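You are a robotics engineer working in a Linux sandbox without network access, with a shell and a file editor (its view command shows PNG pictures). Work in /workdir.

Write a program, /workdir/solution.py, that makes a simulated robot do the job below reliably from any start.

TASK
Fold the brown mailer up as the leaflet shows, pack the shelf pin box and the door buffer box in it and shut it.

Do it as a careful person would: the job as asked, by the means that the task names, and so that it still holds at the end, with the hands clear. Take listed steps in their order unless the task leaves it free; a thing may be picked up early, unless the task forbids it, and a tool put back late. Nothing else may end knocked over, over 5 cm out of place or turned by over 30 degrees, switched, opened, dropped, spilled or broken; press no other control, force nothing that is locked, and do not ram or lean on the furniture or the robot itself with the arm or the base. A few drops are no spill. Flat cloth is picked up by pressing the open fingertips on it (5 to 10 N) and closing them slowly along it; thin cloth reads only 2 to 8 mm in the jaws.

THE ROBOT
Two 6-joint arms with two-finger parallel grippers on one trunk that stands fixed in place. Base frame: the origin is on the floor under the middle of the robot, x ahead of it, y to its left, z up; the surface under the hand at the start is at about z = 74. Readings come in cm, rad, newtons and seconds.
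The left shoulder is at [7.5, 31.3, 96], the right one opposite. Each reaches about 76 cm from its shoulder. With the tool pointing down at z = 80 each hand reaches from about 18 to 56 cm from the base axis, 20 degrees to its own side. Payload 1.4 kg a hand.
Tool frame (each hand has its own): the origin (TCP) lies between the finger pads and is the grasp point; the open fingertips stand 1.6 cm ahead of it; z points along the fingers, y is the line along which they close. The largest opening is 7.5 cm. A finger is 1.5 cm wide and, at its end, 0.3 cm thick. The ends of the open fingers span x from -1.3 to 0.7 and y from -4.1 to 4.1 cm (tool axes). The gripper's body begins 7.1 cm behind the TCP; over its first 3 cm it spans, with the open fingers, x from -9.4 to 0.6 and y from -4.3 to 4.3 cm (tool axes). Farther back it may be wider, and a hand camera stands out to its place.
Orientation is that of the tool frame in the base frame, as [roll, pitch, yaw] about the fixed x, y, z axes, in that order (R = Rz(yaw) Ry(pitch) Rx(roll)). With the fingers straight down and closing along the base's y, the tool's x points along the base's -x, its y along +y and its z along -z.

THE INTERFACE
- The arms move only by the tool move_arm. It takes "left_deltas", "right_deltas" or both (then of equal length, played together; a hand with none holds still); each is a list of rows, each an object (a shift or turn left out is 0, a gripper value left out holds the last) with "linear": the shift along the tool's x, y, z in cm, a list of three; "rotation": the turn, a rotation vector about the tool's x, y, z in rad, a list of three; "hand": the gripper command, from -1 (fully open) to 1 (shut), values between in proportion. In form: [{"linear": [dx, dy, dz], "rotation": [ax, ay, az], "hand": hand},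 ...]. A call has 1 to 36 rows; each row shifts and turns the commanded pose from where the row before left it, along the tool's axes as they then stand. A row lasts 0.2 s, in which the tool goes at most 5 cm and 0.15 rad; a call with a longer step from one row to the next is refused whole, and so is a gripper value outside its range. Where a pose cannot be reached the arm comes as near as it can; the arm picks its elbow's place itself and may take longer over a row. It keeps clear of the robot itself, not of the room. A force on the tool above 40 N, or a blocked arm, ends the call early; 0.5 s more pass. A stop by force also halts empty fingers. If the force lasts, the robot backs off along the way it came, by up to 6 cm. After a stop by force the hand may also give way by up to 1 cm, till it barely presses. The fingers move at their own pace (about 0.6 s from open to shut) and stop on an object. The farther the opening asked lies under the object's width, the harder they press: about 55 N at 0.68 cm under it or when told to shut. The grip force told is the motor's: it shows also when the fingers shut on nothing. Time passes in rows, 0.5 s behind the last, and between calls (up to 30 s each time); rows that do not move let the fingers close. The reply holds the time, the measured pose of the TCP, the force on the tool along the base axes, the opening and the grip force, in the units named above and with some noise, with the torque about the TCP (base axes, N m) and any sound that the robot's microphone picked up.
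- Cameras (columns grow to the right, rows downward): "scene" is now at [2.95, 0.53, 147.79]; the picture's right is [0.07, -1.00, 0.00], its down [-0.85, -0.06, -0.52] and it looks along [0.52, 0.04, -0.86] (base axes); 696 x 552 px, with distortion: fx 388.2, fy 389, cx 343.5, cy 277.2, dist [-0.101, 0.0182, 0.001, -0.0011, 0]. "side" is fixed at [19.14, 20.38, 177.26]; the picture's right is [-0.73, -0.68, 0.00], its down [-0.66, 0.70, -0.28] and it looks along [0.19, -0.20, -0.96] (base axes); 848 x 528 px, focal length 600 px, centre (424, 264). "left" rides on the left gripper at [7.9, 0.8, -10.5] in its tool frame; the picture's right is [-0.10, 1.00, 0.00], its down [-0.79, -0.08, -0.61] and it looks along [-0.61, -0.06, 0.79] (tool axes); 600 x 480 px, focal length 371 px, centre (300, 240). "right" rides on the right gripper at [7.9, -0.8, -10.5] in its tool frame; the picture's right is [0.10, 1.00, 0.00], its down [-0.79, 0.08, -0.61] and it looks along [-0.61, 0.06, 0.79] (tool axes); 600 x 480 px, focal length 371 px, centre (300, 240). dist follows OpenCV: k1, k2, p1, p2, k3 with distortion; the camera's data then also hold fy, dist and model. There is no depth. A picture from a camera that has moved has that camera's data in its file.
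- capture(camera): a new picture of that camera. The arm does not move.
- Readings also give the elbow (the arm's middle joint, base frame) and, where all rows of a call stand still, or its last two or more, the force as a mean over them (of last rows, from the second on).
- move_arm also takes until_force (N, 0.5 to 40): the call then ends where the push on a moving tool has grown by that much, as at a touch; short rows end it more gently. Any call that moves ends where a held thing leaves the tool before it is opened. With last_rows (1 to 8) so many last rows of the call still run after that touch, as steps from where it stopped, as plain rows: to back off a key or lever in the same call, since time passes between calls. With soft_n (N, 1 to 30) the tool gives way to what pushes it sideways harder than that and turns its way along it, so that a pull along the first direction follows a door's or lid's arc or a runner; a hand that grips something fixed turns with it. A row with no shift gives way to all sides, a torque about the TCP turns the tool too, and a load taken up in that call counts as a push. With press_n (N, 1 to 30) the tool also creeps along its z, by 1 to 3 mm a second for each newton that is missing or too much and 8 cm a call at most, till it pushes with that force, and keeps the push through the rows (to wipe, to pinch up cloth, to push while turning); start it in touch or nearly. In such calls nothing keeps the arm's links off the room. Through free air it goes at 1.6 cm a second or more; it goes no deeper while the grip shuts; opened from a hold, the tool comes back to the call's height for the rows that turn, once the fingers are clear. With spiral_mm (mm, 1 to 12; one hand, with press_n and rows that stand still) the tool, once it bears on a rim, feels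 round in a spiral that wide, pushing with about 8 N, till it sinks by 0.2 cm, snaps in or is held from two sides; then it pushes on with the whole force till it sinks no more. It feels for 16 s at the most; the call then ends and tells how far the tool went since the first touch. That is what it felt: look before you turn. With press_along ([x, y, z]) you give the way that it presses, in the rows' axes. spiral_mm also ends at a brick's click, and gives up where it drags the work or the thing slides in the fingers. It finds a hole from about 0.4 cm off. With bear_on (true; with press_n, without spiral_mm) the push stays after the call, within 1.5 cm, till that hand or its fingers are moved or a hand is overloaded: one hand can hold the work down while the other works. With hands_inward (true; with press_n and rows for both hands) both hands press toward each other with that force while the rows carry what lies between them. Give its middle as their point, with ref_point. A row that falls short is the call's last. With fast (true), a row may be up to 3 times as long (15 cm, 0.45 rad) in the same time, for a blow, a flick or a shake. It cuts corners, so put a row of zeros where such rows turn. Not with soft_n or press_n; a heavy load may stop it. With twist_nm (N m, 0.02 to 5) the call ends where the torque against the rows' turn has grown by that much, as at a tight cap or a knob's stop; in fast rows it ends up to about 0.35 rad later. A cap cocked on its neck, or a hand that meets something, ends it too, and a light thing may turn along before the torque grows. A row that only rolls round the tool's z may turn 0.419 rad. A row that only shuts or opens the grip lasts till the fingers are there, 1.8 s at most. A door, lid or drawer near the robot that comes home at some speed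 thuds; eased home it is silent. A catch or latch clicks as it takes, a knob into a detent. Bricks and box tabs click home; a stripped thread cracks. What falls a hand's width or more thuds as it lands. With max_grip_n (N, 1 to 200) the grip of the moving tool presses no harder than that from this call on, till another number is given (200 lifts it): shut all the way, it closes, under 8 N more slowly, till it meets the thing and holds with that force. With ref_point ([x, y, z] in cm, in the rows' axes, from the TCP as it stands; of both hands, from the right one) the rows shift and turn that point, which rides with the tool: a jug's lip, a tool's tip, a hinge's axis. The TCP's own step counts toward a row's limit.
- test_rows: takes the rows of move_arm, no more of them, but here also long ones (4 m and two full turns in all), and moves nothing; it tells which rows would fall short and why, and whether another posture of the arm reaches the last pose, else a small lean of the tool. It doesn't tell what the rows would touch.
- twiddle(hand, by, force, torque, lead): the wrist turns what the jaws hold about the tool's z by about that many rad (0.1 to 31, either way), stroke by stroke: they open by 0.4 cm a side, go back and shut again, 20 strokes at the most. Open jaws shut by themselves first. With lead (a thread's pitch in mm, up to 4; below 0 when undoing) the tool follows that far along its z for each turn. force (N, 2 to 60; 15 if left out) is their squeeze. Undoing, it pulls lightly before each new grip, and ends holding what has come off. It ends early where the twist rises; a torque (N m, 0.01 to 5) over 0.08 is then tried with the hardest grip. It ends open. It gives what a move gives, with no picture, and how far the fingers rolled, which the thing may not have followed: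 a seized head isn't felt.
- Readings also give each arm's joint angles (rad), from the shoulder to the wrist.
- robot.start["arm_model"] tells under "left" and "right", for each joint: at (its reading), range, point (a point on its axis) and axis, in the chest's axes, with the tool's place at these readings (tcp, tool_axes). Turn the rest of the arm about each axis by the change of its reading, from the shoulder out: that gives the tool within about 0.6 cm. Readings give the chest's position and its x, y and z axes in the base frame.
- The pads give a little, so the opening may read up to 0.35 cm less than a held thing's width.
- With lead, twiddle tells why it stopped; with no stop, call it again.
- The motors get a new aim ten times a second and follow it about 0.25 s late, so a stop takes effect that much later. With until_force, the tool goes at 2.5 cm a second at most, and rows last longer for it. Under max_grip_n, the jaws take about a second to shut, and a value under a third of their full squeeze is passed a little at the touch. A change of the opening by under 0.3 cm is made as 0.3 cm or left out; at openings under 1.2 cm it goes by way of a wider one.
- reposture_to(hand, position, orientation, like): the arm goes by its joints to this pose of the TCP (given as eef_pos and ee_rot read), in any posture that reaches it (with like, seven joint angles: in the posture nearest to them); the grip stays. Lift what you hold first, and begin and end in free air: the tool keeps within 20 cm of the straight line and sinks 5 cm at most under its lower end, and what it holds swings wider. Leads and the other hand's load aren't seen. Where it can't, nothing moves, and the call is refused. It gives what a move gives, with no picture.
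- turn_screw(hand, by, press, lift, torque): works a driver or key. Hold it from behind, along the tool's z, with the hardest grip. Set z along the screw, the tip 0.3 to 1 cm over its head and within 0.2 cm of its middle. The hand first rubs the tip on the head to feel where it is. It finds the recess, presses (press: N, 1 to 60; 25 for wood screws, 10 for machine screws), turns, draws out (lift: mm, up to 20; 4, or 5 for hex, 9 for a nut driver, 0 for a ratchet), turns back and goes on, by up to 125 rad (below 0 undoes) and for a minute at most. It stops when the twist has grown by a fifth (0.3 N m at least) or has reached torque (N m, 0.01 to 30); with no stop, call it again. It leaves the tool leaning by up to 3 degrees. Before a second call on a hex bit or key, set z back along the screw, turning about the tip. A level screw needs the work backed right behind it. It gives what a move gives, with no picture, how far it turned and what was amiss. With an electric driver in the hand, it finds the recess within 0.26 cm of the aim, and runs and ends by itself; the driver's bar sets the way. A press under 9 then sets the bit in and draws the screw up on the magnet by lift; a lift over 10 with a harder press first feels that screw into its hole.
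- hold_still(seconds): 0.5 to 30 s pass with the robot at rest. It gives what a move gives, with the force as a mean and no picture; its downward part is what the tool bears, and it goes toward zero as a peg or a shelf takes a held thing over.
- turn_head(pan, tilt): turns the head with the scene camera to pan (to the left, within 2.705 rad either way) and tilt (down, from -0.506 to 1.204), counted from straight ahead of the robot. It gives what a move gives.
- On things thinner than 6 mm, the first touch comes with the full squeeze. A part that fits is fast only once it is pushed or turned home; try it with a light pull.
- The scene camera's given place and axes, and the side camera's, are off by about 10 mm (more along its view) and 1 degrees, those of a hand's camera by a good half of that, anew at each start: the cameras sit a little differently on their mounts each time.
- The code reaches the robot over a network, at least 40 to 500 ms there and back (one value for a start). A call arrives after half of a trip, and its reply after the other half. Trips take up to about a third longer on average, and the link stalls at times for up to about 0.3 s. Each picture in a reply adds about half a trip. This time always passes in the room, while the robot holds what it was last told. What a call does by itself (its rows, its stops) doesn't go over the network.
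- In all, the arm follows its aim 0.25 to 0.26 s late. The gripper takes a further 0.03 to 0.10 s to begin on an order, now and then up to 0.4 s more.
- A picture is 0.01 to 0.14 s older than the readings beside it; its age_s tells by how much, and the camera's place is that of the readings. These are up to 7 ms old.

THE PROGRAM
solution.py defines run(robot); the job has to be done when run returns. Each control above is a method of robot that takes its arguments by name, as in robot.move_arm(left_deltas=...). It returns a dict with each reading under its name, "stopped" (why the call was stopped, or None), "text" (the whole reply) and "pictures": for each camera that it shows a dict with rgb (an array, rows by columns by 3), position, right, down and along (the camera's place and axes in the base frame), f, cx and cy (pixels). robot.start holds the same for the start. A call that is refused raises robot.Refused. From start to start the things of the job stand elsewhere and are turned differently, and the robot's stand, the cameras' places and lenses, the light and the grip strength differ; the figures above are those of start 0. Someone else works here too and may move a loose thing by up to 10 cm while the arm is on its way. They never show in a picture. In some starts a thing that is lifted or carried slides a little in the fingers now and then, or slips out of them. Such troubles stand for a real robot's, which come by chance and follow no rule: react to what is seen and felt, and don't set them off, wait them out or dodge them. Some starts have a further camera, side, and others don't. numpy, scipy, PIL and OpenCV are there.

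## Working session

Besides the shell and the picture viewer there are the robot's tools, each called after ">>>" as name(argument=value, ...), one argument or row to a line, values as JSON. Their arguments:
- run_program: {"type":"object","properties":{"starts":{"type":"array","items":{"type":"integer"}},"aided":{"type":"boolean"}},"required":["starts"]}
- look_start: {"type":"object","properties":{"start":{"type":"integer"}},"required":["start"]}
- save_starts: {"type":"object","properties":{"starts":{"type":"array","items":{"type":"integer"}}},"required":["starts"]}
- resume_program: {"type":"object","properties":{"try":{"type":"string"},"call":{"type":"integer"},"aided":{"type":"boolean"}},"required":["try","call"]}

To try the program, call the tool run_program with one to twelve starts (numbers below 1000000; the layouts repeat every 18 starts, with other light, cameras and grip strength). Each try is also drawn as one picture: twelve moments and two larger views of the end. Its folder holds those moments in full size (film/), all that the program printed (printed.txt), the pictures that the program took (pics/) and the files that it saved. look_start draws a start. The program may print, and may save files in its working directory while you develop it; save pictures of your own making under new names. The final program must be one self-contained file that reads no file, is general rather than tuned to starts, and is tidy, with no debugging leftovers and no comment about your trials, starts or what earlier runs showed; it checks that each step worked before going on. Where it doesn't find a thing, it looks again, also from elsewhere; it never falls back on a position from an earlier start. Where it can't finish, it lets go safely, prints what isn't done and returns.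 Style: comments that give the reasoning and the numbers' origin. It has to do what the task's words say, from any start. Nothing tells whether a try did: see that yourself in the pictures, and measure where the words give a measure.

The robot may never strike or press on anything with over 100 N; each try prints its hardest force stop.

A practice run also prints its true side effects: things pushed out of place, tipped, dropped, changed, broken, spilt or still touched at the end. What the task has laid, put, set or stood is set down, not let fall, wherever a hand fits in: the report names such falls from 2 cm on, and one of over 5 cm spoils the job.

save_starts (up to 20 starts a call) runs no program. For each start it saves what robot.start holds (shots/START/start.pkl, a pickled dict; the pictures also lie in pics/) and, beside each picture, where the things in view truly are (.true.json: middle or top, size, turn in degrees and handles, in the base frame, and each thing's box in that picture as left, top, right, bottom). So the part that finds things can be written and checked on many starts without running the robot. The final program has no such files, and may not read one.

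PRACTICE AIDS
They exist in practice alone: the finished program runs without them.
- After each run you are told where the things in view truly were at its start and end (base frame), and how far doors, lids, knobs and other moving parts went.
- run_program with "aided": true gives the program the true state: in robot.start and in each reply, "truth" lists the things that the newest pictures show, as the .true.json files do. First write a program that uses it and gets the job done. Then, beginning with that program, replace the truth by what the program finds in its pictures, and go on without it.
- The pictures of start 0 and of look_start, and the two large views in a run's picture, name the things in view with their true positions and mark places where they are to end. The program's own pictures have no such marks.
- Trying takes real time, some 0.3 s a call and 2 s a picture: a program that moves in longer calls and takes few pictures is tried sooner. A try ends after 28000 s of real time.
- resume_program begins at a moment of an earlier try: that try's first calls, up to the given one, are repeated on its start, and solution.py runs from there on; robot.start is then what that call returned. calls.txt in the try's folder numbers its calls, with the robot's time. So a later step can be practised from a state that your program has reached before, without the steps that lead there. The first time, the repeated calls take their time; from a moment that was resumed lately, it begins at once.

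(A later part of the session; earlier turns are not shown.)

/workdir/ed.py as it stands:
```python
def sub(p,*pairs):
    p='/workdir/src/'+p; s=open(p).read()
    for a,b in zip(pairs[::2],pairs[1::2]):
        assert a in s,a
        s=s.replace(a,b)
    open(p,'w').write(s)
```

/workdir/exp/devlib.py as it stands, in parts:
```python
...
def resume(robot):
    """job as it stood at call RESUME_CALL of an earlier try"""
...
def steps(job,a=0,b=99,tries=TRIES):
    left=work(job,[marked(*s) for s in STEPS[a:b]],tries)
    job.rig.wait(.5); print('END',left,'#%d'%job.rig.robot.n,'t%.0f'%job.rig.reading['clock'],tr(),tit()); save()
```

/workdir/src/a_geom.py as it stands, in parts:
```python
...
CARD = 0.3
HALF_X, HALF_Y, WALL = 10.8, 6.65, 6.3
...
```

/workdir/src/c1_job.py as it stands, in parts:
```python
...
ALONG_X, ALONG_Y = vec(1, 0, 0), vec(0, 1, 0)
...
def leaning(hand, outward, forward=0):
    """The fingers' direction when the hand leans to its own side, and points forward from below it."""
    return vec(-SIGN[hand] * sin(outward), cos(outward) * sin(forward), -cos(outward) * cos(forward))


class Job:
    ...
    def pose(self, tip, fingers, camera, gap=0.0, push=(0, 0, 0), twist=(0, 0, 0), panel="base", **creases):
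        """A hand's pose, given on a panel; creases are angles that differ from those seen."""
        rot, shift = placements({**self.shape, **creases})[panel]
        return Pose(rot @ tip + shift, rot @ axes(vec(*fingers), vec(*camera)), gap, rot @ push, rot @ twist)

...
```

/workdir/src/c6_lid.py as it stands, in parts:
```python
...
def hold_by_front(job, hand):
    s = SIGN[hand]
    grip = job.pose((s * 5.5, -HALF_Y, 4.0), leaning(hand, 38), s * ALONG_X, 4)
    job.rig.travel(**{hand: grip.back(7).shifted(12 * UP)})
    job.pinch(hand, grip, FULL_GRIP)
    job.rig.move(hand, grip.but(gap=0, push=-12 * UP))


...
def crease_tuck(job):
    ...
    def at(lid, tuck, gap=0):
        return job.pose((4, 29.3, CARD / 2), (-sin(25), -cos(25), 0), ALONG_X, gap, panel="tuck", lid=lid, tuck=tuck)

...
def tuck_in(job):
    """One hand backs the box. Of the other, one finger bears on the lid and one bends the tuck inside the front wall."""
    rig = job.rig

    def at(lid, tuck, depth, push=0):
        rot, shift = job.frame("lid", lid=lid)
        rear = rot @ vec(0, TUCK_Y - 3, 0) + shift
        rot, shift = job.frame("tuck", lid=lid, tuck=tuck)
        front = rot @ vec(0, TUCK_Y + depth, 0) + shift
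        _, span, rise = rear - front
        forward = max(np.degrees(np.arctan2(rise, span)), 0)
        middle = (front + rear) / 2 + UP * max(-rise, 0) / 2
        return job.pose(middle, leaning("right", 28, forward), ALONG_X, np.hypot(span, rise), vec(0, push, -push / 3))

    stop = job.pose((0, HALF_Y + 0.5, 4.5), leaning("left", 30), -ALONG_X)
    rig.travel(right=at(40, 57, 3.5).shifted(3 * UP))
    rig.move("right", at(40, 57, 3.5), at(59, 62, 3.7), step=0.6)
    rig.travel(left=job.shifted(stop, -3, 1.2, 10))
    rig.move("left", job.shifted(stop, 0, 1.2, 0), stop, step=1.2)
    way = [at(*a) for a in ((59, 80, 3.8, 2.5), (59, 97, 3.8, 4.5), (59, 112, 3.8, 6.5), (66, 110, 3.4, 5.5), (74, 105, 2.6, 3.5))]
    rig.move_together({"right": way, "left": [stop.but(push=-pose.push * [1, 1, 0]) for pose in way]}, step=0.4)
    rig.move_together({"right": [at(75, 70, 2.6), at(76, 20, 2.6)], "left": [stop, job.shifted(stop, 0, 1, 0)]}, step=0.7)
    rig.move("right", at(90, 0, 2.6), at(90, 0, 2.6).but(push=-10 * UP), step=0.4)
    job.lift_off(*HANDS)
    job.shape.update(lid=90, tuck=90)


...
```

```bash
cd /workdir && cat exp/devlib.py mk.sh l.sh lg.sh dry.py exp/k.py exp/all.py; ls runs | tail -20
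```

```text
# ---- development only
import pickle, builtins, sys
np.set_printoptions(precision=2, suppress=True, linewidth=170)
LOG=open('log.txt','w',buffering=1)
def print(*a,**k):
    builtins.print(*a,**k,file=LOG)
    if str(a[0]).startswith(('Trouble','Not done','The mailer')): builtins.print(*a)
TRUTH={}; TRIES=2
SHORT={'front wall':'front','back wall':'back','tuck flap':'tuck','outer wall':'outer','wall top':'rim','inner wall':'inner','lid wing':'wing'}
class Spy:
    def __init__(s,r): s.r=r; s.start=r.start; s.n=0; s.Refused=r.Refused; s.note(r.start)
    def note(s,rep):
        for t in rep.get('truth',[]) or []:
            n=t['name'].replace('brown mailer ','')
            for a,b in SHORT.items(): n=n.replace(a,b)
            TRUTH[n]=t
        extra=[l for l in rep['text'].split('\n') if not l.startswith(('clock','left_','right_','chest','head pan','left joints','right joints','truth','stops so far'))]
        if extra and 'left_eef_pos' in rep and s.n: print('   TEXT',s.n,' '.join(extra)[:170])
        return rep
    def __getattr__(s,k):
        def f(**kw):
            s.n+=1; return s.note(getattr(s.r,k)(**kw))
        return f
def tshape():
    m=TRUTH['brown mailer']
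    return dict(x=m['centre'][0],y=m['centre'][1],yaw=m['yaw'],**{k:v['now'] for k,v in TRUTH.items() if 'now' in v})
def fmt(s):
    g=lambda k:'%.0f'%s.get(k,0); o='%.1f %.1f %.0f'%(s['x'],s['y'],s['yaw'])
    for k in ('front','back','lid','tuck'):
        if abs(s.get(k,0))>1.5: o+=' '+k[0]+g(k)
    for tag,ks in (('E',[f'{h} {w} ear' for h in HANDS for w in('front','back')]),('L',['left outer','left rim','left inner']),('R',['right outer','right rim','right inner']),('W',['left wing','right wing'])):
        if max(abs(s.get(k,0)) for k in ks)>1.5: o+=' '+tag+','.join(map(g,ks))
    return o
def tr():
    if 'brown mailer' not in TRUTH: return ''
    m=TRUTH['brown mailer']
    return 'T '+fmt(tshape())+(' tilt%s'%m['tilt'] if m.get('tilt',0)>1 else '')
def tit(): return ' '.join('%s%s%.0f'%(n[0],TRUTH[n]['centre'],TRUTH[n]['yaw']) for n in ITEMS if n in TRUTH)
JOB=[None]; STATES={}; LOOKS=[]
def keep(rig):
    job=JOB[0]
    STATES[rig.robot.n]=pickle.dumps(dict(zero={h:rig.arms[h].zero for h in HANDS},mounts=rig.mounts,aim=rig.aim,guess=rig.guess,
        goal={h:vars(g) for h,g in rig.goal.items()},job={k:v for k,v in vars(job).items() if k!='rig'},truth=TRUTH))
def save():
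    pickle.dump(STATES,open('state.pkl','wb')); pickle.dump(LOOKS,open('looks.pkl','wb'))
def caller():
    f=sys._getframe(2); ch=[]
    while f and f.f_code.co_name not in('work','run'):
        if f.f_code.co_name not in('move','move_together','travel','<lambda>'): ch.append(f.f_code.co_name)
        f=f.f_back
    return '<'.join(ch[:2])
def hand_line(job,h):
    rig=job.rig
    if 'yaw' not in job.shape: return h[0]
    R=placements(job.shape)['base'][0]; f=lambda v,d=1:','.join('%.*f'%(d,x) for x in v)
    return '%s %s e%s F%s g%.2f'%(h[0],f(job.tip(h)),f(R.T@(rig.pose(h).tip-rig.goal[h].tip)),f(R.T@rig.force(h),0),rig.opening(h))
def st(job,h,tag=''): keep(job.rig); print('#%d'%job.rig.robot.n,tag,hand_line(job,h),tr())
_play,_wait,_look,_jlook=Rig.play,Rig.wait,Rig.look,Job.look
def _kept(rig,tracks,**k):
    who=caller()
    try: _play(rig,tracks,**k)
    finally:
        keep(rig); it=any(w in who for w in ('item','pack','hover'))
        print('#%d'%rig.robot.n,who,' '.join(hand_line(JOB[0],h) for h in tracks),'|',tit() if it else tr())
def _waited(rig,s): _wait(rig,s); keep(rig); print('#%d'%rig.robot.n,'wait',s,'|',tr())
def _looked(rig,camera):
    v=_look(rig,camera); LOOKS.append(dict(n=rig.robot.n,camera=camera,who=caller(),png=cv2.imencode('.jpg',v.rgb.astype(np.uint8),[1,97])[1],hidden=np.packbits(v.hidden>0),
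        view={k:x for k,x in vars(v).items() if k not in('rgb','warmth','hidden')},shape=dict(JOB[0].shape),truth=dict(TRUTH))); return v
def _jlooked(job,*a,**k):
    v=_jlook(job,*a,**k); print('  LOOK',fmt(job.shape),'|',tr()); return v
Rig.play,Rig.wait,Rig.look,Job.look=_kept,_waited,_looked,_jlooked
_insp=Job.inspect
def _inspected(job,h,p,c,g): _insp(job,h,p,c,g); print('  INSPECT',c,'%.1f'%job.shape[c],'|',tr())
Job.inspect=_inspected
_fi=find_item
def find_item(*a):
    r=_fi(*a); print('  ITEM',a[1][:5],r and (np.round(r.top,1).tolist(),round(r.yaw),r.whole),'|',tit()); return r
def marked(what,step):
    def f(job):
        job.rig.wait(.5); print('STEP',what,'#%d'%job.rig.robot.n,'t%.0f'%job.rig.reading['clock'],tr(),tit())
        try: step(job)
        finally: save()
    return what,f
def begin(robot):
    JOB[0]=Job(Rig(Spy(robot))); return JOB[0]
def resume(robot):
    """job as it stood at call RESUME_CALL of an earlier try"""
    if 'RESUME_STATE' not in globals(): return begin(robot)
    d=pickle.loads(RESUME_STATE); TRUTH.update(d['truth'])
    rig=Rig(Spy(robot)); rig.robot.n=RESUME_CALL
    for h in HANDS: rig.arms[h].zero=d['zero'][h]
    rig.mounts=d['mounts']; rig.aim=d['aim']; rig.guess=d['guess']; rig.goal={h:Pose(**g) for h,g in d['goal'].items()}
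    job=JOB[0]=Job(rig); vars(job).update(d['job'])
    return job
def steps(job,a=0,b=99,tries=TRIES):
    left=work(job,[marked(*s) for s in STEPS[a:b]],tries)
    job.rig.wait(.5); print('END',left,'#%d'%job.rig.robot.n,'t%.0f'%job.rig.reading['clock'],tr(),tit()); save()
#!/bin/bash
# dev build: src + dev helpers + experiment file [run number, call to resume from]
cd /workdir; cat src/*.py exp/devlib.py "$1" > solution.py
if [ -n "$2" ]; then python3 - "$2" "$3" >> solution.py <<'X'
import sys,glob,pickle
d=sorted(glob.glob('/workdir/runs/%03d_*'%int(sys.argv[1])))
d=[x for x in d if len(sys.argv[1].split())==1][-1] if len(d)==1 else [x for x in d if x.endswith('start'+__import__('os').environ['S'])][0]
S=pickle.load(open(d+'/state.pkl','rb')); n=int(sys.argv[2])
print('RESUME_CALL=%d\nRESUME_STATE=%r'%(n,S[n])); print(d,file=sys.stderr)
X
fi
python3 -m py_compile solution.py
#!/bin/bash
# l.sh RUN START FROM TO [grep -v pattern]: compact log
W=260 ./lg.sh $1 $2 ${3:-0} ${4:-9999} | grep -v -E "retreat|${5:-^zzz}" | python3 -c "
import sys,re
last={}
for l in sys.stdin:
    l=l.rstrip()
    if l.startswith('#') and '| T ' in l:
        a,b=l.split('| T '); w=b.split(); cur={'pos':' '.join(w[:3])}
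        for x in w[3:]: cur[re.match('[A-Za-z]+',x).group()]=x
        d=[v for k,v in cur.items() if last.get(k)!=v]+[k+'0' for k in last if k not in cur]; last=cur
        l=re.sub(r'<\S+','',a).replace(' g0.00','')+'| '+' '.join(d)
    elif l.startswith('#'): l=re.sub(r'<\S+','',l)
    print(l[:175])
"
#!/bin/bash
# lg.sh RUN START FROM TO : log lines between two call numbers
d=$(ls -d /workdir/runs/$(printf %03d $1)_start$2); awk -v a=${3:-0} -v b=${4:-9999} '{ if (match($0,/^#[0-9]+/)) n=substr($0,2,RLENGTH-1)+0; if (n>=a && n<=b) print }' $d/log.txt | grep -v -E "^#[0-9]+ (park|survey|lift_off)" | cut -c1-${W:-165}
"""dry run of solution.py: no physics, reports IK margins and clearances per call. args: layout [v]"""
import pickle,sys,os,json,glob,numpy as np
src=open('/workdir/solution.py').read(); os.makedirs('/tmp/dry',exist_ok=True); os.chdir('/tmp/dry')
sys.path.insert(0,'/workdir'); import chk
VERB='v' in sys.argv; LAY=[int(a) for a in sys.argv[1:] if a.isdigit()] or [4]
if 'all' in sys.argv: LAY=range(18)
LEAF=[69,66,61.5,79.5,66,77,71,65,76.5,64.5,70.5,71,68.5,61.5,80,70,75,73.5]
SEEN=set()
for lay in LAY:
    G={}; exec(compile(src,'solution.py','exec'),G)
    ST=chk.ST; Rig,Job,Pose,HANDS=G['Rig'],G['Job'],G['Pose'],G['HANDS']
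    T={t['name']:t for f in glob.glob(f'/workdir/shots/{lay}/pics/*.true.json') for t in json.load(open(f))['things']}
    class Fake:
        start=ST; Refused=KeyError
        def __getattr__(s,k): return lambda **kw: {**ST,'truth':[],'stopped':None}
    cache={}
    def pts(p):
        g=round(p.gap*2)/2
        if g not in cache: cache[g]=chk.tool_points(g)
        P,L=cache[g]; return P@p.rot.T+p.tip,L
    N=[0]; IT={n:G['Sighting'](np.r_[T[n]['centre'][:2],75.9],T[n]['yaw'],True) for n in G['ITEMS']}; GAP=[.22]
    def play(rig,tracks,**kw):
        rows={h:rig.rows(h,p) for h,p in tracks.items()}; n=max(map(len,rows.values())); N[0]+=n+3
        worst={}
        def note(k,v,w=''):
            if k not in worst or v<worst[k][0]: worst[k]=(v,w)
        f=sys._getframe(1); ch=[]; loc={}
        while f and f.f_code.co_name!='work' and f.f_code.co_name!='<module>':
            if f.f_code.co_name not in('move','move_together','travel','f','<lambda>'): ch.append('%s:%d'%(f.f_code.co_name,f.f_lineno)); loc[f.f_code.co_name]=f.f_locals
            f=f.f_back
        for i in list(range(0,n,3))+[n-1]:
            now={h:(rows[h][min(i,len(rows[h])-1)][3] if h in rows else rig.goal[h]) for h in HANDS}; W={h:pts(now[h]) for h in HANDS}
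            for h in rows:
                q=rows[h][min(i,len(rows[h])-1)][2]; a=rig.arms[h]; m=np.degrees(np.minimum(q-a.limits[0],a.limits[1]-q)); note('marg',m.min(),h[0]+'j%d'%(m.argmin()+1))
                P,L=W[h]; far=(L!='tip')&(L!='finger'); note('tab',P[far,2].min()-74,h[0]+L[far][P[far,2].argmin()])
                note('plat',np.linalg.norm(np.maximum(np.c_[P[:,0]-16.5,np.abs(P[:,1])-42,P[:,2]-89.5],0),axis=1).min(),h[0])
                near=np.abs(P[:,1])<28
                if near.any(): note('leaf',(LEAF[lay]+(P[near,2]-74)*.75-P[near,0]).min()*.8,h[0])
                job=G['JOB'][0]
                if job is not None and job.shape:
                    D=chk.panel_dist(P[far],job.shape); d,nm,l=min((d.min(),k,L[far][d.argmin()]) for k,d in D.items()); note('card',d,h[0]+l+'/'+nm)
                    F=L=='finger'; D=chk.panel_dist(P[F],job.shape); d,nm=min((d.min(),k) for k,d in D.items() if 'ear' not in k); note('fing',d,h[0]+'/'+nm)
            note('hands',np.linalg.norm(W['left'][0][::2,None]-W['right'][0][None,::2],axis=2).min())
        for h,r in rows.items(): _,rig.aim[h],rig.guess[h],rig.goal[h]=r[-1]
        if 'drag_item' in loc and 'slide' in loc: IT[loc['drag_item']['name']].top[:2]=rig.goal[h].tip[:2]
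        if 'pack' in loc and 'inside' in loc['pack']: IT[loc['pack']['name']].top[:2]=rig.goal[h].tip[:2] if 'let_go' in loc else IT[loc['pack']['name']].top[:2]
        GAP[0]=loc['pack']['width'] if 'pack' in loc else 6.4 if 'curl_wing' in loc else .9 if 'snap_tabs' in loc else .22
        if 'snap_tabs' in loc and 'lean' in loc['snap_tabs']: rig.clicks+=1
        lim=dict(marg=6,tab=1.5,plat=1.5,card=1,fing=-1,hands=7,leaf=2); bad=[f'{k} {v:.1f} {w}' for k,(v,w) in worst.items() if v<lim[k] or VERB]
        key=(tuple(ch[:3]),tuple(b.split()[0] for b in bad))
        if bad and (VERB or key not in SEEN): SEEN.add(key); print(lay,'<'.join(ch[:3]),' | '.join(bad))
    def survey(job):
        m=T['brown mailer']; job.park(); shape=dict(x=m['centre'][0],y=m['centre'][1],yaw=m['yaw']); rot,shift=G['placements'](shape)['base']; job.shape=shape
        for h in HANDS:
            for p in G['viewing_poses'](job.rig,h,shift+4*rot[:,1]): job.rig.travel(**{h:p})
            job.park()
        job.far_limit=max(LEAF[lay]-1.5,G['mailer_edges'](shape)[...,0].max())
    G['STEPS'][0]=('find',survey)
    Rig.play=play; Rig.pose=lambda s,h:s.goal[h]; Rig.look=lambda s,c:None; Rig.opening=lambda s,h:max(getattr(s,'goal',{}).get(h,Pose((0,0,0),0)).gap,GAP[0])
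    Job.inspect=lambda s,h,p,c,g:(s.rig.travel(**{h:p}),s.shape.update({c:86}))
    Job.look=lambda s,*a,**k:s.park(); G['st']=G['keep']=G['save']=lambda *a,**k:None; G['find_item']=lambda v,n,*a:IT[n]
    G['print']=lambda *a:print(lay,*a) if str(a[0]).startswith(('Trouble','Not')) else None
    if 'dry_hook' in G: G['dry_hook']()
    G['run'](Fake()); print(lay,'dry ok, about %d s'%(N[0]*.2))
def run(robot):
    job=resume(robot); rig=job.rig
    for x,lean,fw in ((0,30,0),(0,40,0),(0,50,0),(-1.5,40,0),(0,40,-10),(0,45,-15)):
      for y in (0.5,-1,-2.5,-4):
        p=job.pose((x, HALF_Y + y, 4.5), leaning("left", lean,fw), -ALONG_X)
        try: rows=[r[0] for r in rig.rows('left',[p.shifted(5*UP),p])]
        except Trouble as t: print(x,lean,fw,y,t); break
        r=robot.test_rows(left_deltas=rows)
        if 'short' in r['text'] or y==-4: print(x,lean,fw,y,r['text'][:130].replace('\n',' ')); break
    save()
def run(robot): steps(resume(robot))
046_start4
047_start4
048_start4
049_start0
049_start13
049_start6
050_start0
050_start13
050_start6
051_start0
052_start0
052_start13
052_start4
052_start6
053_start0
054_start0
055_start0
056_start0
057_start0
058_start0
```

```bash
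cd /workdir && python3 - <<'E'
from ed import sub
sub('c6_lid.py','stop = job.pose((0, HALF_Y + 0.5, 4.5), leaning("left", 30), -ALONG_X)','stop = job.pose((0, HALF_Y + 0.5, 4.5), leaning("left", 45, -12), -ALONG_X)',
 'grip = job.pose((s * 5.5, -HALF_Y, 4.0)','grip = job.pose((s * 6.5, -HALF_Y, 4.0)',
 'return job.pose((4, 29.3, CARD / 2)','return job.pose((6, 29.3, CARD / 2)')
E
cat > exp/k.py <<'E'
def run(robot): steps(resume(robot),8,99,1)
E
./mk.sh exp/all.py && python3 dry.py 0 4 | cut -c1-200; ./mk.sh exp/k.py 57 262
```

```text
0 park:757<survey:53 marg 4.4 lj4
0 curl_wing:1062<<genexpr>:1096<take_wing:1096 hands 6.3 
0 scoop_wing:1073<take_wing:1098<fold_back_wall:1117 hands 6.8 
0 fold_back_wall:1136 card 0.5 lbody/lid
0 sweep:1189<sweep_front_wall:1196<fold_front_wall:1215 hands 4.2 
0 sweep:1189<sweep_front_wall:1197<fold_front_wall:1215 hands 4.2 
0 sweep:1189<sweep_front_wall:1199<fold_front_wall:1215 hands 3.6 
0 sweep:1189<sweep_front_wall:1202<fold_front_wall:1215 hands 3.7 
0 lift_off:795<sweep_front_wall:1203<fold_front_wall:1215 hands 4.2 
0 lift_off:795<sweep_front_wall:1204<fold_front_wall:1215 hands 4.2 
0 fold_front_wall:1217 hands 2.7 
0 sweep_ear:1243<fold_ears:1257 hands 6.9 
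0 right_front_wall:1281<fold_sides:1366 hands 6.6 
0 right_front_wall:1282<fold_sides:1366 hands 6.5 
0 right_front_wall:1283<fold_sides:1366 hands 6.5 
0 lift_off:795<right_front_wall:1284<fold_sides:1366 hands 6.5 
0 crease_wing:1466<crease_flaps:1497 hands 6.5 
0 crease_wing:1466<crease_flaps:1501 hands 6.2 
0 crease_tuck:1486<crease_flaps:1502 card 0.0 rbody/tuck | hands 5.9 
0 lower_lid:1520<shut_lid:1556 card 0.0 rbody/tuck
0 lower_lid:1522<shut_lid:1556 card 0.4 rbody/tuck
0 tuck_in:1543<shut_lid:1558 hands 5.8 
0 tuck_in:1544<shut_lid:1558 hands 5.7 
0 tuck_in:1546<shut_lid:1558 card 0.9 rbody/tuck | hands 6.0 
0 tuck_in:1547<shut_lid:1558 hands 6.9 
0 tuck_in:1548<shut_lid:1558 card 0.0 rbody/tuck | hands 6.9 
0 lift_off:795<tuck_in:1549<shut_lid:1558 card 0.0 rbody/tuck | hands 7.0 
0 park:757<shut_lid:1559 hands 6.4 
0 dry ok, about 690 s
4 slide:874<drag_item:986<put_aside:999 marg 3.7 rj6
4 dry ok, about 695 s/workdir/runs/057_start0
```

>>> resume_program(
  try="057_start0",
  call=262,
  aided=true,
)

```text
start 0: the program ran to its end; ended at 990 s after 72 calls; force stops 0; side effects: none; picture: runs/059_start0/film.png
truly, at the start (base frame, cm): brown mailer middle [31.7, 6.2, 74.1], turned -125.0 degrees; shelf pin box middle [38.4, 38.9, 74.9], turned 140.0 degrees; brown mailer inside top [32.0, 5.9, 74.3], turned -125.0 degrees; door buffer box middle [43.2, -28.3, 74.9], turned 30.0 degrees; brown mailer right back ear middle [31.9, -10.4, 74.1], turned to 0.0 degrees (shut 90.0, open 0.0); brown mailer right outer wall middle [23.7, -5.3, 74.1], turned to 0.0 degrees (shut 90.0, open 0.0); brown mailer right wall top middle [21.7, -8.2, 74.1], turned to 0.0 degrees (shut 90.0, open 0.0); brown mailer right lid wing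 middle [40.9, -14.9, 74.1], turned to 0.0 degrees (shut 90.0, open 0.0); brown mailer back wall middle [39.7, 0.6, 74.1], turned to -0.0 degrees (shut 90.0, open 0.0); brown mailer right inner wall middle [19.7, -11.0, 74.1], turned to 0.0 degrees (shut 90.0, open 0.0); brown mailer lid middle [47.6, -4.9, 74.1], turned to -0.0 degrees (shut 90.0, open 0.0); brown mailer right front ear middle [16.0, 0.6, 74.1], turned to -0.0 degrees (shut 90.0, open 0.0); brown mailer front wall middle [23.7, 11.8, 74.1], turned to 0.0 degrees (shut 90.0, open 0.0); brown mailer tuck flap middle [55.3, -10.3, 74.1], turned to -0.0 degrees (shut 90.0, open 0.0); brown mailer left back ear middle [47.3, 11.7, 74.1], turned to 0.0 degrees (shut 90.0, open 0.0); brown mailer left lid wing middle [54.7, 4.9, 74.1], turned to 0.0 degrees (shut 90.0, open 0.0)
truly, at the end (base frame, cm): brown mailer middle [41.7, -1.2, 74.1], turned -90.0 degrees; shelf pin box middle [41.7, 3.4, 75.2], turned 89.0 degrees; brown mailer inside top [42.1, -1.2, 74.3], turned -90.0 degrees; brown mailer left wall top middle [41.7, 9.3, 80.5], turned to 89.9 degrees (shut 90.0, open 0.0); brown mailer left front ear middle [38.0, 9.3, 77.2], turned to 89.6 degrees (shut 90.0, open 0.0)
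truly, parts that move: brown mailer right back ear turns from 90 (shut) to 0 (open) degrees: 0 at the start, 0 to 90.4 on the way, 89.6 at the end; brown mailer right outer wall turns from 90 (shut) to 0 (open) degrees: 0 at the start, 0 to 90.4 on the way, 89.6 at the end; brown mailer right wall top turns from 90 (shut) to 0 (open) degrees: 0 at the start, -0.1 to 99.1 on the way, 89.6 at the end; brown mailer right lid wing turns from 90 (shut) to 0 (open) degrees: 0 at the start, 0 to 172 on the way, 99.8 at the end; brown mailer back wall turns from 90 (shut) to 0 (open) degrees: -0 at the start, -0 to 91.2 on the way, 90.8 at the end; brown mailer right inner wall turns from 90 (shut) to 0 (open) degrees: 0 at the start, 0 to 110.8 on the way, 89.8 at the end; brown mailer lid turns from 90 (shut) to 0 (open) degrees: -0 at the start, -41.5 to 90.3 on the way, 90.3 at the end; brown mailer right front ear turns from 90 (shut) to 0 (open) degrees: -0 at the start, -0 to 91 on the way, 89.6 at the end
```

```bash
cd /workdir && ./l.sh 59 0 295 400 "park|lift_off" | cut -c1-170; cat runs/059_start0/printed.txt | tail -5
```

```text
#295 crease_wing r 11.7,3.9,14.9 e0.2,-0.1,0.0 F-2,2,-3 g0.23 | 42.6 -1.7 -95 f90 b90 E90,90,90,90 L90,90,89 R90,90,90 W100,60
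#296 let_go r 15.1,-1.8,19.3 e0.2,0.0,0.1 F-1,3,0 g3.53 | W100,56
#297 crease_wing r 18.0,7.5,14.5 e0.3,-0.4,0.0 F-1,-5,0 g6.03 | 
#298 crease_wing r 9.6,7.3,14.1 e0.6,-0.2,-0.4 F2,-1,-0 g5.73 | 42.7 -1.6 -94 l-2 W100,97
#299 crease_wing r 7.6,6.5,14.3 e1.0,0.2,-0.2 F3,1,1 g2.33 | 42.8 -1.5 -93 W100,138 l0
#300 shut r 7.4,7.3,14.4 e0.8,0.4,-0.1 F5,2,2 g0.53 | 42.8 -1.5 -94 W100,172
#301 wait 0.5 | 
#302 wait 1 | 
#303 crease_wing r 16.9,6.1,14.7 e0.3,-0.2,0.2 F-2,-5,-0 g3.97 | W100,100
#304 pinch r 8.2,6.2,27.1 e0.1,-0.2,-0.1 F1,-4,-4 g5.96 | l-2
#305 pinch r 6.4,7.0,23.2 e0.4,-0.4,0.5 F-0,1,1 g5.96 | 
#306 shut r 6.4,7.0,23.1 e0.4,-0.5,0.3 F0,-1,3 g0.23 | t12 l0
#308 crease_tuck r 6.6,2.6,21.0 e0.6,0.0,0.1 F-0,3,-0 g0.23 | 42.7 -1.5 -94 l7 t56
#309 let_go l -11.3,-6.5,10.2 e0.1,0.2,-0.1 F0,0,-2 g2.96 | 42.6 -1.4 -94 l6
#310 crease_tuck r 6.5,3.0,21.4 e0.5,-0.3,0.2 F1,-2,-0 g0.23 | 41.8 -1.2 -93 t57 l0
#311 let_go r 8.5,-0.7,23.8 e0.4,-0.1,0.3 F-1,3,-0 g3.53 | b91 t54
#312 wait 0.5 | 
STEP shut the lid #312 t900 T 41.8 -1.2 -93 f90 b91 t54 E90,90,90,90 L90,90,89 R90,90,90 W100,100 s[42.1, 3.3, 75.2]87 d[41.4, -5.4, 75.2]87
  LOOK 41.2 0.5 -91 f89 b88 l6 t56 E90,90,90,90 L90,80,100 R90,80,100 W92,92 | T 41.8 -1.2 -93 f90 b91 t54 E90,90,90,90 L90,90,89 R90,90,90 W100,100
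#315 lower_lid r 0.5,5.2,24.9 e0.5,-0.3,0.3 F4,-6,-3 g3.42 | 
#316 lower_lid r 0.4,5.4,21.2 e0.4,-0.1,0.6 F-4,5,4 g3.42 | l3 t67
#318 lower_lid r 0.2,-6.3,8.1 e0.2,-0.0,0.5 F1,-2,3 g3.42 | 41.9 -1.2 -93 l82 t54
#319 wait 20 | 
#320 lower_lid r 0.4,-3.4,18.0 e0.4,-0.2,-0.2 F-1,1,-2 g3.42 | l51
  LOOK 41.1 0.5 -91 f89 b88 l50 t56 E90,90,90,90 L90,80,100 R90,80,100 W92,92 | T 41.9 -1.2 -93 f90 b91 l51 t54 E90,90,90,90 L90,90,89 R90,90,90 W100,100
#323 tuck_in r 0.4,-2.1,20.0 e0.3,-0.2,0.4 F-0,0,0 g5.88 | 
#324 tuck_in r 0.2,-4.6,12.1 e0.2,-0.2,0.1 F-2,3,1 g5.88 | l60
#325 tuck_in l -3.1,8.2,14.5 e-0.1,-0.1,-0.0 F-2,-8,-1 | 
#326 tuck_in l 0.1,7.5,4.6 e0.1,0.4,0.1 F2,7,-2 | 
#328 tuck_in r 0.8,-4.2,9.1 e0.8,-0.0,0.3 F3,-6,4 g3.70 l 0.0,7.7,4.7 e0.0,0.6,0.2 F2,6,0 | 42.2 -1.2 -90 l70 t102
#329 tuck_in r 0.3,-5.5,10.1 e0.3,-0.0,0.1 F3,-3,-0 g5.67 l -0.0,8.6,4.8 e-0.0,0.4,0.3 F-2,-6,0 | 41.7 -1.1 -90
#330 tuck_in r 0.8,-6.3,6.7 e0.8,-0.4,-0.5 F-0,1,3 g5.67 | 41.7 -1.2 -90 f89 l90 t90
  LOOK 40.9 0.4 -88 f89 b88 l90 t90 E90,90,90,90 L90,80,100 R90,80,100 W92,92 | T 41.7 -1.2 -90 f89 b91 l90 t89 E90,90,90,90 L90,90,89 R90,90,90 W100,100
#334 wait 0.5 | t89
END [] #334 t990 T 41.7 -1.2 -90 f89 b91 l90 t89 E90,90,90,90 L90,90,89 R90,90,90 W100,100 s[41.7, 3.4, 75.2]89 d[41.4, -5.4, 75.2]87
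```

View /workdir/runs/059_start0/film.png

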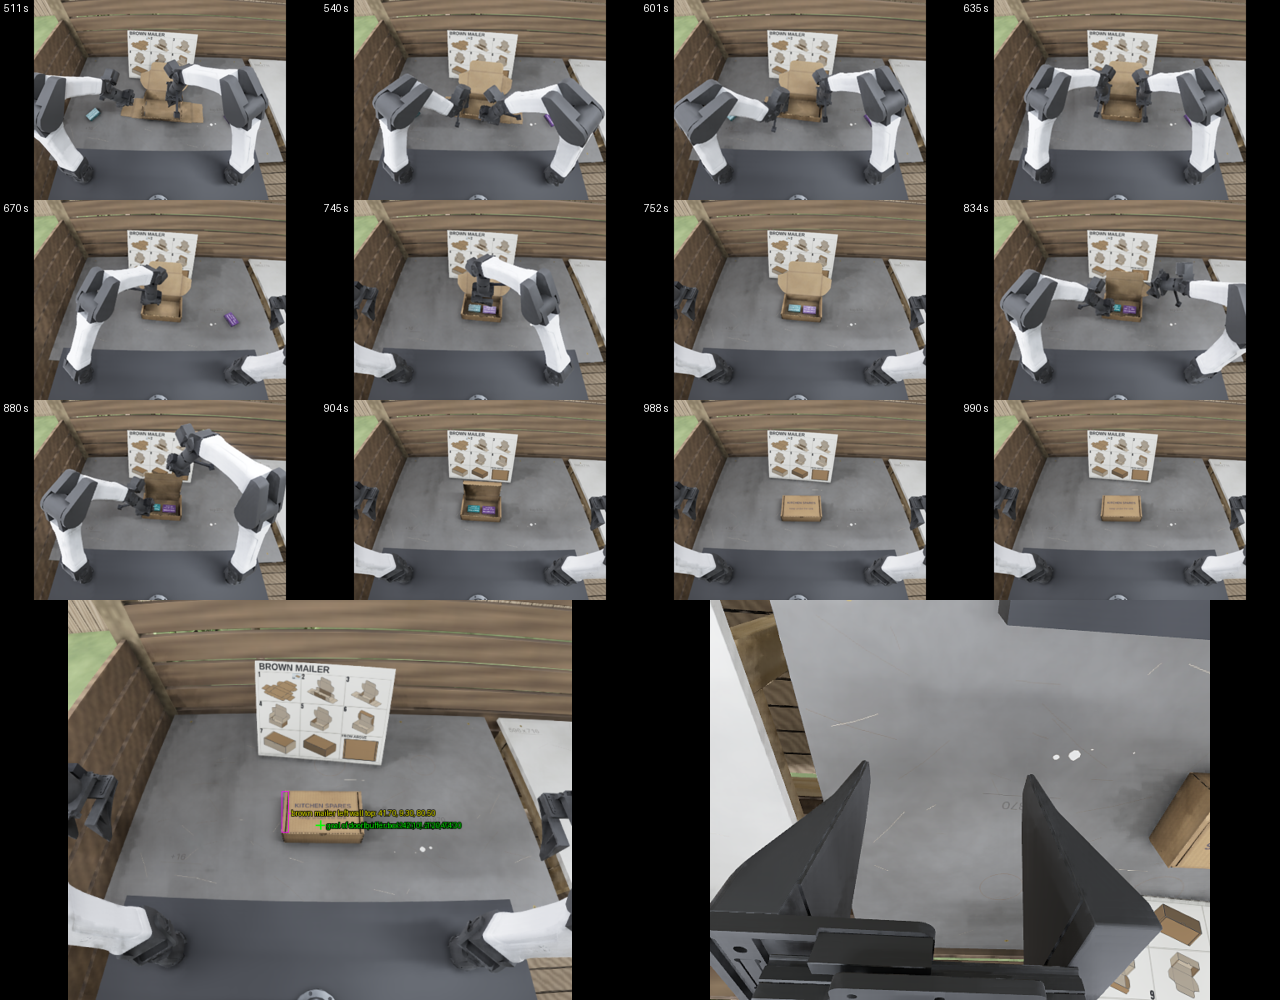

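```bash
cd /workdir && ./mk.sh exp/all.py
```

```text
(no output)
```

>>> run_program(
  starts=[4,6,13,1],
  aided=true,
)

```text
start 4: the program ran to its end; ended at 986 s after 317 calls; force stops 0; side effects: spare buffers broken; picture: runs/060_start4/film.png
truly, at the start (base frame, cm): brown mailer middle [30.3, -1.3, 74.1], turned -91.0 degrees; shelf pin box middle [39.8, 30.0, 74.9], turned -76.0 degrees; brown mailer inside top [30.7, -1.3, 74.3], turned -91.0 degrees; door buffer box middle [21.1, -36.4, 74.9], turned 23.0 degrees; brown mailer left outer wall middle [30.6, 12.7, 74.1], turned to 0.0 degrees (shut 90.0, open 0.0); brown mailer right outer wall middle [29.9, -15.3, 74.1], turned to 0.0 degrees (shut 90.0, open 0.0); brown mailer left wall top middle [30.7, 16.2, 74.1], turned to 0.0 degrees (shut 90.0, open 0.0); brown mailer right wall top middle [29.8, -18.8, 74.1], turned to 0.0 degrees (shut 90.0, open 0.0); brown mailer left inner wall middle [30.8, 19.6, 74.1], turned to 0.0 degrees (shut 90.0, open 0.0); brown mailer right back ear middle [39.6, -15.0, 74.1], turned to 0.0 degrees (shut 90.0, open 0.0); brown mailer left back ear middle [40.3, 12.0, 74.1], turned to 0.0 degrees (shut 90.0, open 0.0); brown mailer right inner wall middle [29.7, -22.2, 74.1], turned to 0.0 degrees (shut 90.0, open 0.0); brown mailer left front ear middle [20.9, 12.4, 74.1], turned to -0.0 degrees (shut 90.0, open 0.0); brown mailer right front ear middle [20.3, -14.5, 74.1], turned to -0.0 degrees (shut 90.0, open 0.0); brown mailer back wall middle [40.1, -1.5, 74.1], turned to -0.0 degrees (shut 90.0, open 0.0); brown mailer front wall middle [20.5, -1.0, 74.1], turned to 0.0 degrees (shut 90.0, open 0.0)
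truly, at the end (base frame, cm): brown mailer middle [41.8, 0.0, 74.1], turned -87.0 degrees; shelf pin box middle [41.5, 4.4, 75.2], turned -88.0 degrees; brown mailer inside top [42.2, 0.0, 74.3], turned -87.0 degrees; door buffer box middle [41.9, -4.6, 75.2], turned 92.0 degrees; brown mailer left wall top middle [41.2, 10.5, 80.4], turned to 91.1 degrees (shut 90.0, open 0.0); brown mailer left front ear middle [37.5, 10.3, 77.2], turned to 89.6 degrees (shut 90.0, open 0.0)
truly, parts that move: brown mailer left outer wall turns from 90 (shut) to 0 (open) degrees: 0 at the start, 0 to 90.4 on the way, 89.6 at the end; brown mailer right outer wall turns from 90 (shut) to 0 (open) degrees: 0 at the start, 0 to 90.4 on the way, 89.6 at the end; brown mailer left wall top turns from 90 (shut) to 0 (open) degrees: 0 at the start, -0.1 to 98.1 on the way, 91.1 at the end; brown mailer right wall top turns from 90 (shut) to 0 (open) degrees: 0 at the start, -0.1 to 97.8 on the way, 89.7 at the end; brown mailer left inner wall turns from 90 (shut) to 0 (open) degrees: 0 at the start, 0 to 104 on the way, 88.3 at the end; brown mailer right back ear turns from 90 (shut) to 0 (open) degrees: 0 at the start, -3.2 to 141.9 on the way, 89.6 at the end; brown mailer left back ear turns from 90 (shut) to 0 (open) degrees: 0 at the start, -3.2 to 144.4 on the way, 89.6 at the end; brown mailer right inner wall turns from 90 (shut) to 0 (open) degrees: 0 at the start, 0 to 111.3 on the way, 89.7 at the end

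start 6: the program ran to its end; ended at 971 s after 356 calls; force stops 0; side effects: spare buffers broken; picture: runs/060_start6/film.png
truly, at the start (base frame, cm): brown mailer middle [43.3, -4.9, 74.1], turned 108.0 degrees; shelf pin box middle [27.4, 28.9, 74.9], turned 1.0 degrees; brown mailer inside top [42.9, -5.0, 74.3], turned 108.0 degrees; door buffer box middle [62.9, -28.6, 74.9], turned -90.0 degrees; brown mailer right back ear middle [29.9, 4.9, 74.1], turned to 0.0 degrees (shut 90.0, open 0.0); brown mailer right wall top middle [37.9, 11.7, 74.1], turned to 0.0 degrees (shut 90.0, open 0.0); brown mailer right outer wall middle [39.0, 8.4, 74.1], turned to 0.0 degrees (shut 90.0, open 0.0); brown mailer right inner wall middle [36.8, 15.0, 74.1], turned to 0.0 degrees (shut 90.0, open 0.0); brown mailer right lid wing middle [20.9, 0.5, 74.1], turned to 0.0 degrees (shut 90.0, open 0.0); brown mailer right front ear middle [48.3, 10.9, 74.1], turned to -0.0 degrees (shut 90.0, open 0.0); brown mailer back wall middle [34.0, -7.9, 74.1], turned to -0.0 degrees (shut 90.0, open 0.0); brown mailer lid middle [24.8, -10.9, 74.1], turned to 0.0 degrees (shut 90.0, open 0.0); brown mailer front wall middle [52.6, -1.8, 74.1], turned to 0.0 degrees (shut 90.0, open 0.0); brown mailer tuck flap middle [16.0, -13.8, 74.1], turned to -0.0 degrees (shut 90.0, open 0.0); brown mailer left back ear middle [38.3, -20.7, 74.1], turned to 0.0 degrees (shut 90.0, open 0.0); brown mailer left outer wall middle [47.7, -18.2, 74.1], turned to 0.0 degrees (shut 90.0, open 0.0)
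truly, at the end (base frame, cm): brown mailer middle [41.6, -1.2, 74.1], turned -97.0 degrees; shelf pin box middle [42.4, 2.7, 75.2], turned -96.0 degrees; brown mailer inside top [42.0, -1.3, 74.3], turned -97.0 degrees; door buffer box middle [40.8, -5.7, 75.2], turned 84.0 degrees; brown mailer right lid wing middle [45.6, -13.8, 87.0], turned to 17.8 degrees (shut 90.0, open 0.0); brown mailer right wall top middle [40.4, -11.7, 80.4], turned to 90.8 degrees (shut 90.0, open 0.0)
truly, parts that move: brown mailer right back ear turns from 90 (shut) to 0 (open) degrees: 0 at the start, -1.9 to 140.4 on the way, 89.6 at the end; brown mailer right wall top turns from 90 (shut) to 0 (open) degrees: 0 at the start, -0.1 to 98.6 on the way, 90.8 at the end; brown mailer right outer wall turns from 90 (shut) to 0 (open) degrees: 0 at the start, 0 to 90.4 on the way, 89.6 at the end; brown mailer right inner wall turns from 90 (shut) to 0 (open) degrees: 0 at the start, 0 to 103.8 on the way, 88.6 at the end; brown mailer right lid wing turns from 90 (shut) to 0 (open) degrees: 0 at the start, 0 to 35.3 on the way, 17.8 at the end; brown mailer right front ear turns from 90 (shut) to 0 (open) degrees: -0 at the start, -23.1 to 146.9 on the way, 89.6 at the end; brown mailer back wall turns from 90 (shut) to 0 (open) degrees: -0 at the start, -0 to 135.3 on the way, 90.8 at the end; brown mailer lid turns from 90 (shut) to 0 (open) degrees: 0 at the start, -73.6 to 14.6 on the way, 2.9 at the end
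Trouble while trying to fold in the lid's wings and tuck: there is no card between the left hand's fingers
Trouble while trying to fold in the lid's wings and tuck: there is no card between the left hand's fingers

start 13: the program ran to its end; ended at 957 s after 308 calls; force stops 0; side effects: spare buffers broken; picture: runs/060_start13/film.png
truly, at the start (base frame, cm): brown mailer middle [24.9, 1.6, 74.1], turned -78.0 degrees; shelf pin box middle [59.4, 39.4, 74.9], turned 70.0 degrees; brown mailer inside top [25.3, 1.7, 74.3], turned -78.0 degrees; door buffer box middle [47.2, -44.2, 74.9], turned 169.0 degrees; brown mailer left inner wall middle [20.6, 22.1, 74.1], turned to 0.0 degrees (shut 90.0, open 0.0); brown mailer left wall top middle [21.3, 18.8, 74.1], turned to 0.0 degrees (shut 90.0, open 0.0); brown mailer left back ear middle [31.6, 16.8, 74.1], turned to 0.0 degrees (shut 90.0, open 0.0); brown mailer right inner wall middle [29.2, -18.8, 74.1], turned to 0.0 degrees (shut 90.0, open 0.0); brown mailer left outer wall middle [22.0, 15.3, 74.1], turned to 0.0 degrees (shut 90.0, open 0.0); brown mailer left lid wing middle [41.6, 17.5, 74.1], turned to 0.0 degrees (shut 90.0, open 0.0); brown mailer right wall top middle [28.5, -15.5, 74.1], turned to 0.0 degrees (shut 90.0, open 0.0)
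truly, at the end (base frame, cm): brown mailer middle [40.9, 2.1, 74.1], turned -88.0 degrees; shelf pin box middle [40.4, 6.4, 75.2], turned -88.0 degrees; brown mailer inside top [41.3, 2.1, 74.3], turned -88.0 degrees; door buffer box middle [40.5, -2.4, 75.2], turned -88.0 degrees; brown mailer left wall top middle [40.5, 12.6, 80.5], turned to 89.3 degrees (shut 90.0, open 0.0)
truly, parts that move: brown mailer left inner wall turns from 90 (shut) to 0 (open) degrees: 0 at the start, 0 to 109.5 on the way, 90.1 at the end; brown mailer left wall top turns from 90 (shut) to 0 (open) degrees: 0 at the start, 0 to 98.8 on the way, 89.3 at the end; brown mailer left back ear turns from 90 (shut) to 0 (open) degrees: 0 at the start, -10.2 to 143.5 on the way, 89.6 at the end; brown mailer right inner wall turns from 90 (shut) to 0 (open) degrees: 0 at the start, 0 to 105.1 on the way, 89 at the end; brown mailer left outer wall turns from 90 (shut) to 0 (open) degrees: 0 at the start, 0 to 90.4 on the way, 89.6 at the end; brown mailer left lid wing turns from 90 (shut) to 0 (open) degrees: 0 at the start, 0 to 172 on the way, 100 at the end; brown mailer right wall top turns from 90 (shut) to 0 (open) degrees: 0 at the start, -0.1 to 98.4 on the way, 90.3 at the end; brown mailer right front ear turns from 90 (shut) to 0 (open) degrees: -0 at the start, -21.4 to 148.9 on the way, 89.6 at the end

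start 1: the program ran to its end; ended at 933 s after 323 calls; force stops 0; side effects: spare buffers broken; picture: runs/060_start1/film.png
truly, at the start (base frame, cm): brown mailer middle [28.6, 3.6, 74.1], turned -65.0 degrees; shelf pin box middle [39.4, 36.8, 74.9], turned -160.0 degrees; brown mailer inside top [28.9, 3.8, 74.3], turned -65.0 degrees; door buffer box middle [43.1, -24.3, 74.9], turned 171.0 degrees; brown mailer left back ear middle [31.5, 19.9, 74.1], turned to 0.0 degrees (shut 90.0, open 0.0); brown mailer left lid wing middle [41.1, 22.9, 74.1], turned to 0.0 degrees (shut 90.0, open 0.0); brown mailer back wall middle [37.4, 7.8, 74.1], turned to -0.0 degrees (shut 90.0, open 0.0); brown mailer left outer wall middle [22.6, 16.3, 74.1], turned to 0.0 degrees (shut 90.0, open 0.0); brown mailer lid middle [46.1, 11.9, 74.1], turned to -0.0 degrees (shut 90.0, open 0.0); brown mailer left wall top middle [21.1, 19.4, 74.1], turned to 0.0 degrees (shut 90.0, open 0.0); brown mailer left inner wall middle [19.6, 22.5, 74.1], turned to 0.0 degrees (shut 90.0, open 0.0); brown mailer tuck flap middle [54.5, 15.9, 74.1], turned to -0.0 degrees (shut 90.0, open 0.0); brown mailer left front ear middle [14.0, 11.7, 74.1], turned to -0.0 degrees (shut 90.0, open 0.0); brown mailer right lid wing middle [51.4, 1.1, 74.1], turned to 0.0 degrees (shut 90.0, open 0.0); brown mailer front wall middle [19.7, -0.6, 74.1], turned to 0.0 degrees (shut 90.0, open 0.0); brown mailer right back ear middle [43.1, -4.4, 74.1], turned to 0.0 degrees (shut 90.0, open 0.0)
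truly, at the end (base frame, cm): brown mailer middle [41.3, 2.6, 74.1], turned -87.0 degrees; shelf pin box middle [40.8, 6.7, 75.2], turned 93.0 degrees; brown mailer inside top [41.7, 2.6, 74.3], turned -87.0 degrees; door buffer box middle [41.2, -2.0, 75.2], turned -87.0 degrees; brown mailer left wall top middle [40.7, 13.1, 80.4], turned to 93.6 degrees (shut 90.0, open 0.0); brown mailer left lid wing middle [40.5, 11.9, 82.3], turned to 99.4 degrees (shut 90.0, open 0.0); brown mailer left front ear middle [37.1, 12.9, 77.1], turned to 89.6 degrees (shut 90.0, open 0.0); brown mailer left outer wall middle [40.7, 13.4, 77.3], turned to 89.6 degrees (shut 90.0, open 0.0)
truly, parts that move: brown mailer left back ear turns from 90 (shut) to 0 (open) degrees: 0 at the start, -8 to 144.1 on the way, 89.6 at the end; brown mailer left lid wing turns from 90 (shut) to 0 (open) degrees: 0 at the start, 0 to 172 on the way, 99.4 at the end; brown mailer back wall turns from 90 (shut) to 0 (open) degrees: -0 at the start, -0 to 138.7 on the way, 91.2 at the end; brown mailer left outer wall turns from 90 (shut) to 0 (open) degrees: 0 at the start, 0 to 90.4 on the way, 89.6 at the end; brown mailer lid turns from 90 (shut) to 0 (open) degrees: -0 at the start, -74.3 to 87 on the way, 54.4 at the end; brown mailer left wall top turns from 90 (shut) to 0 (open) degrees: 0 at the start, -0.1 to 98.1 on the way, 93.6 at the end; brown mailer left inner wall turns from 90 (shut) to 0 (open) degrees: 0 at the start, 0 to 109.1 on the way, 85.8 at the end; brown mailer tuck flap turns from 90 (shut) to 0 (open) degrees: -0 at the start, -1.4 to 93 on the way, 41.1 at the end
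```

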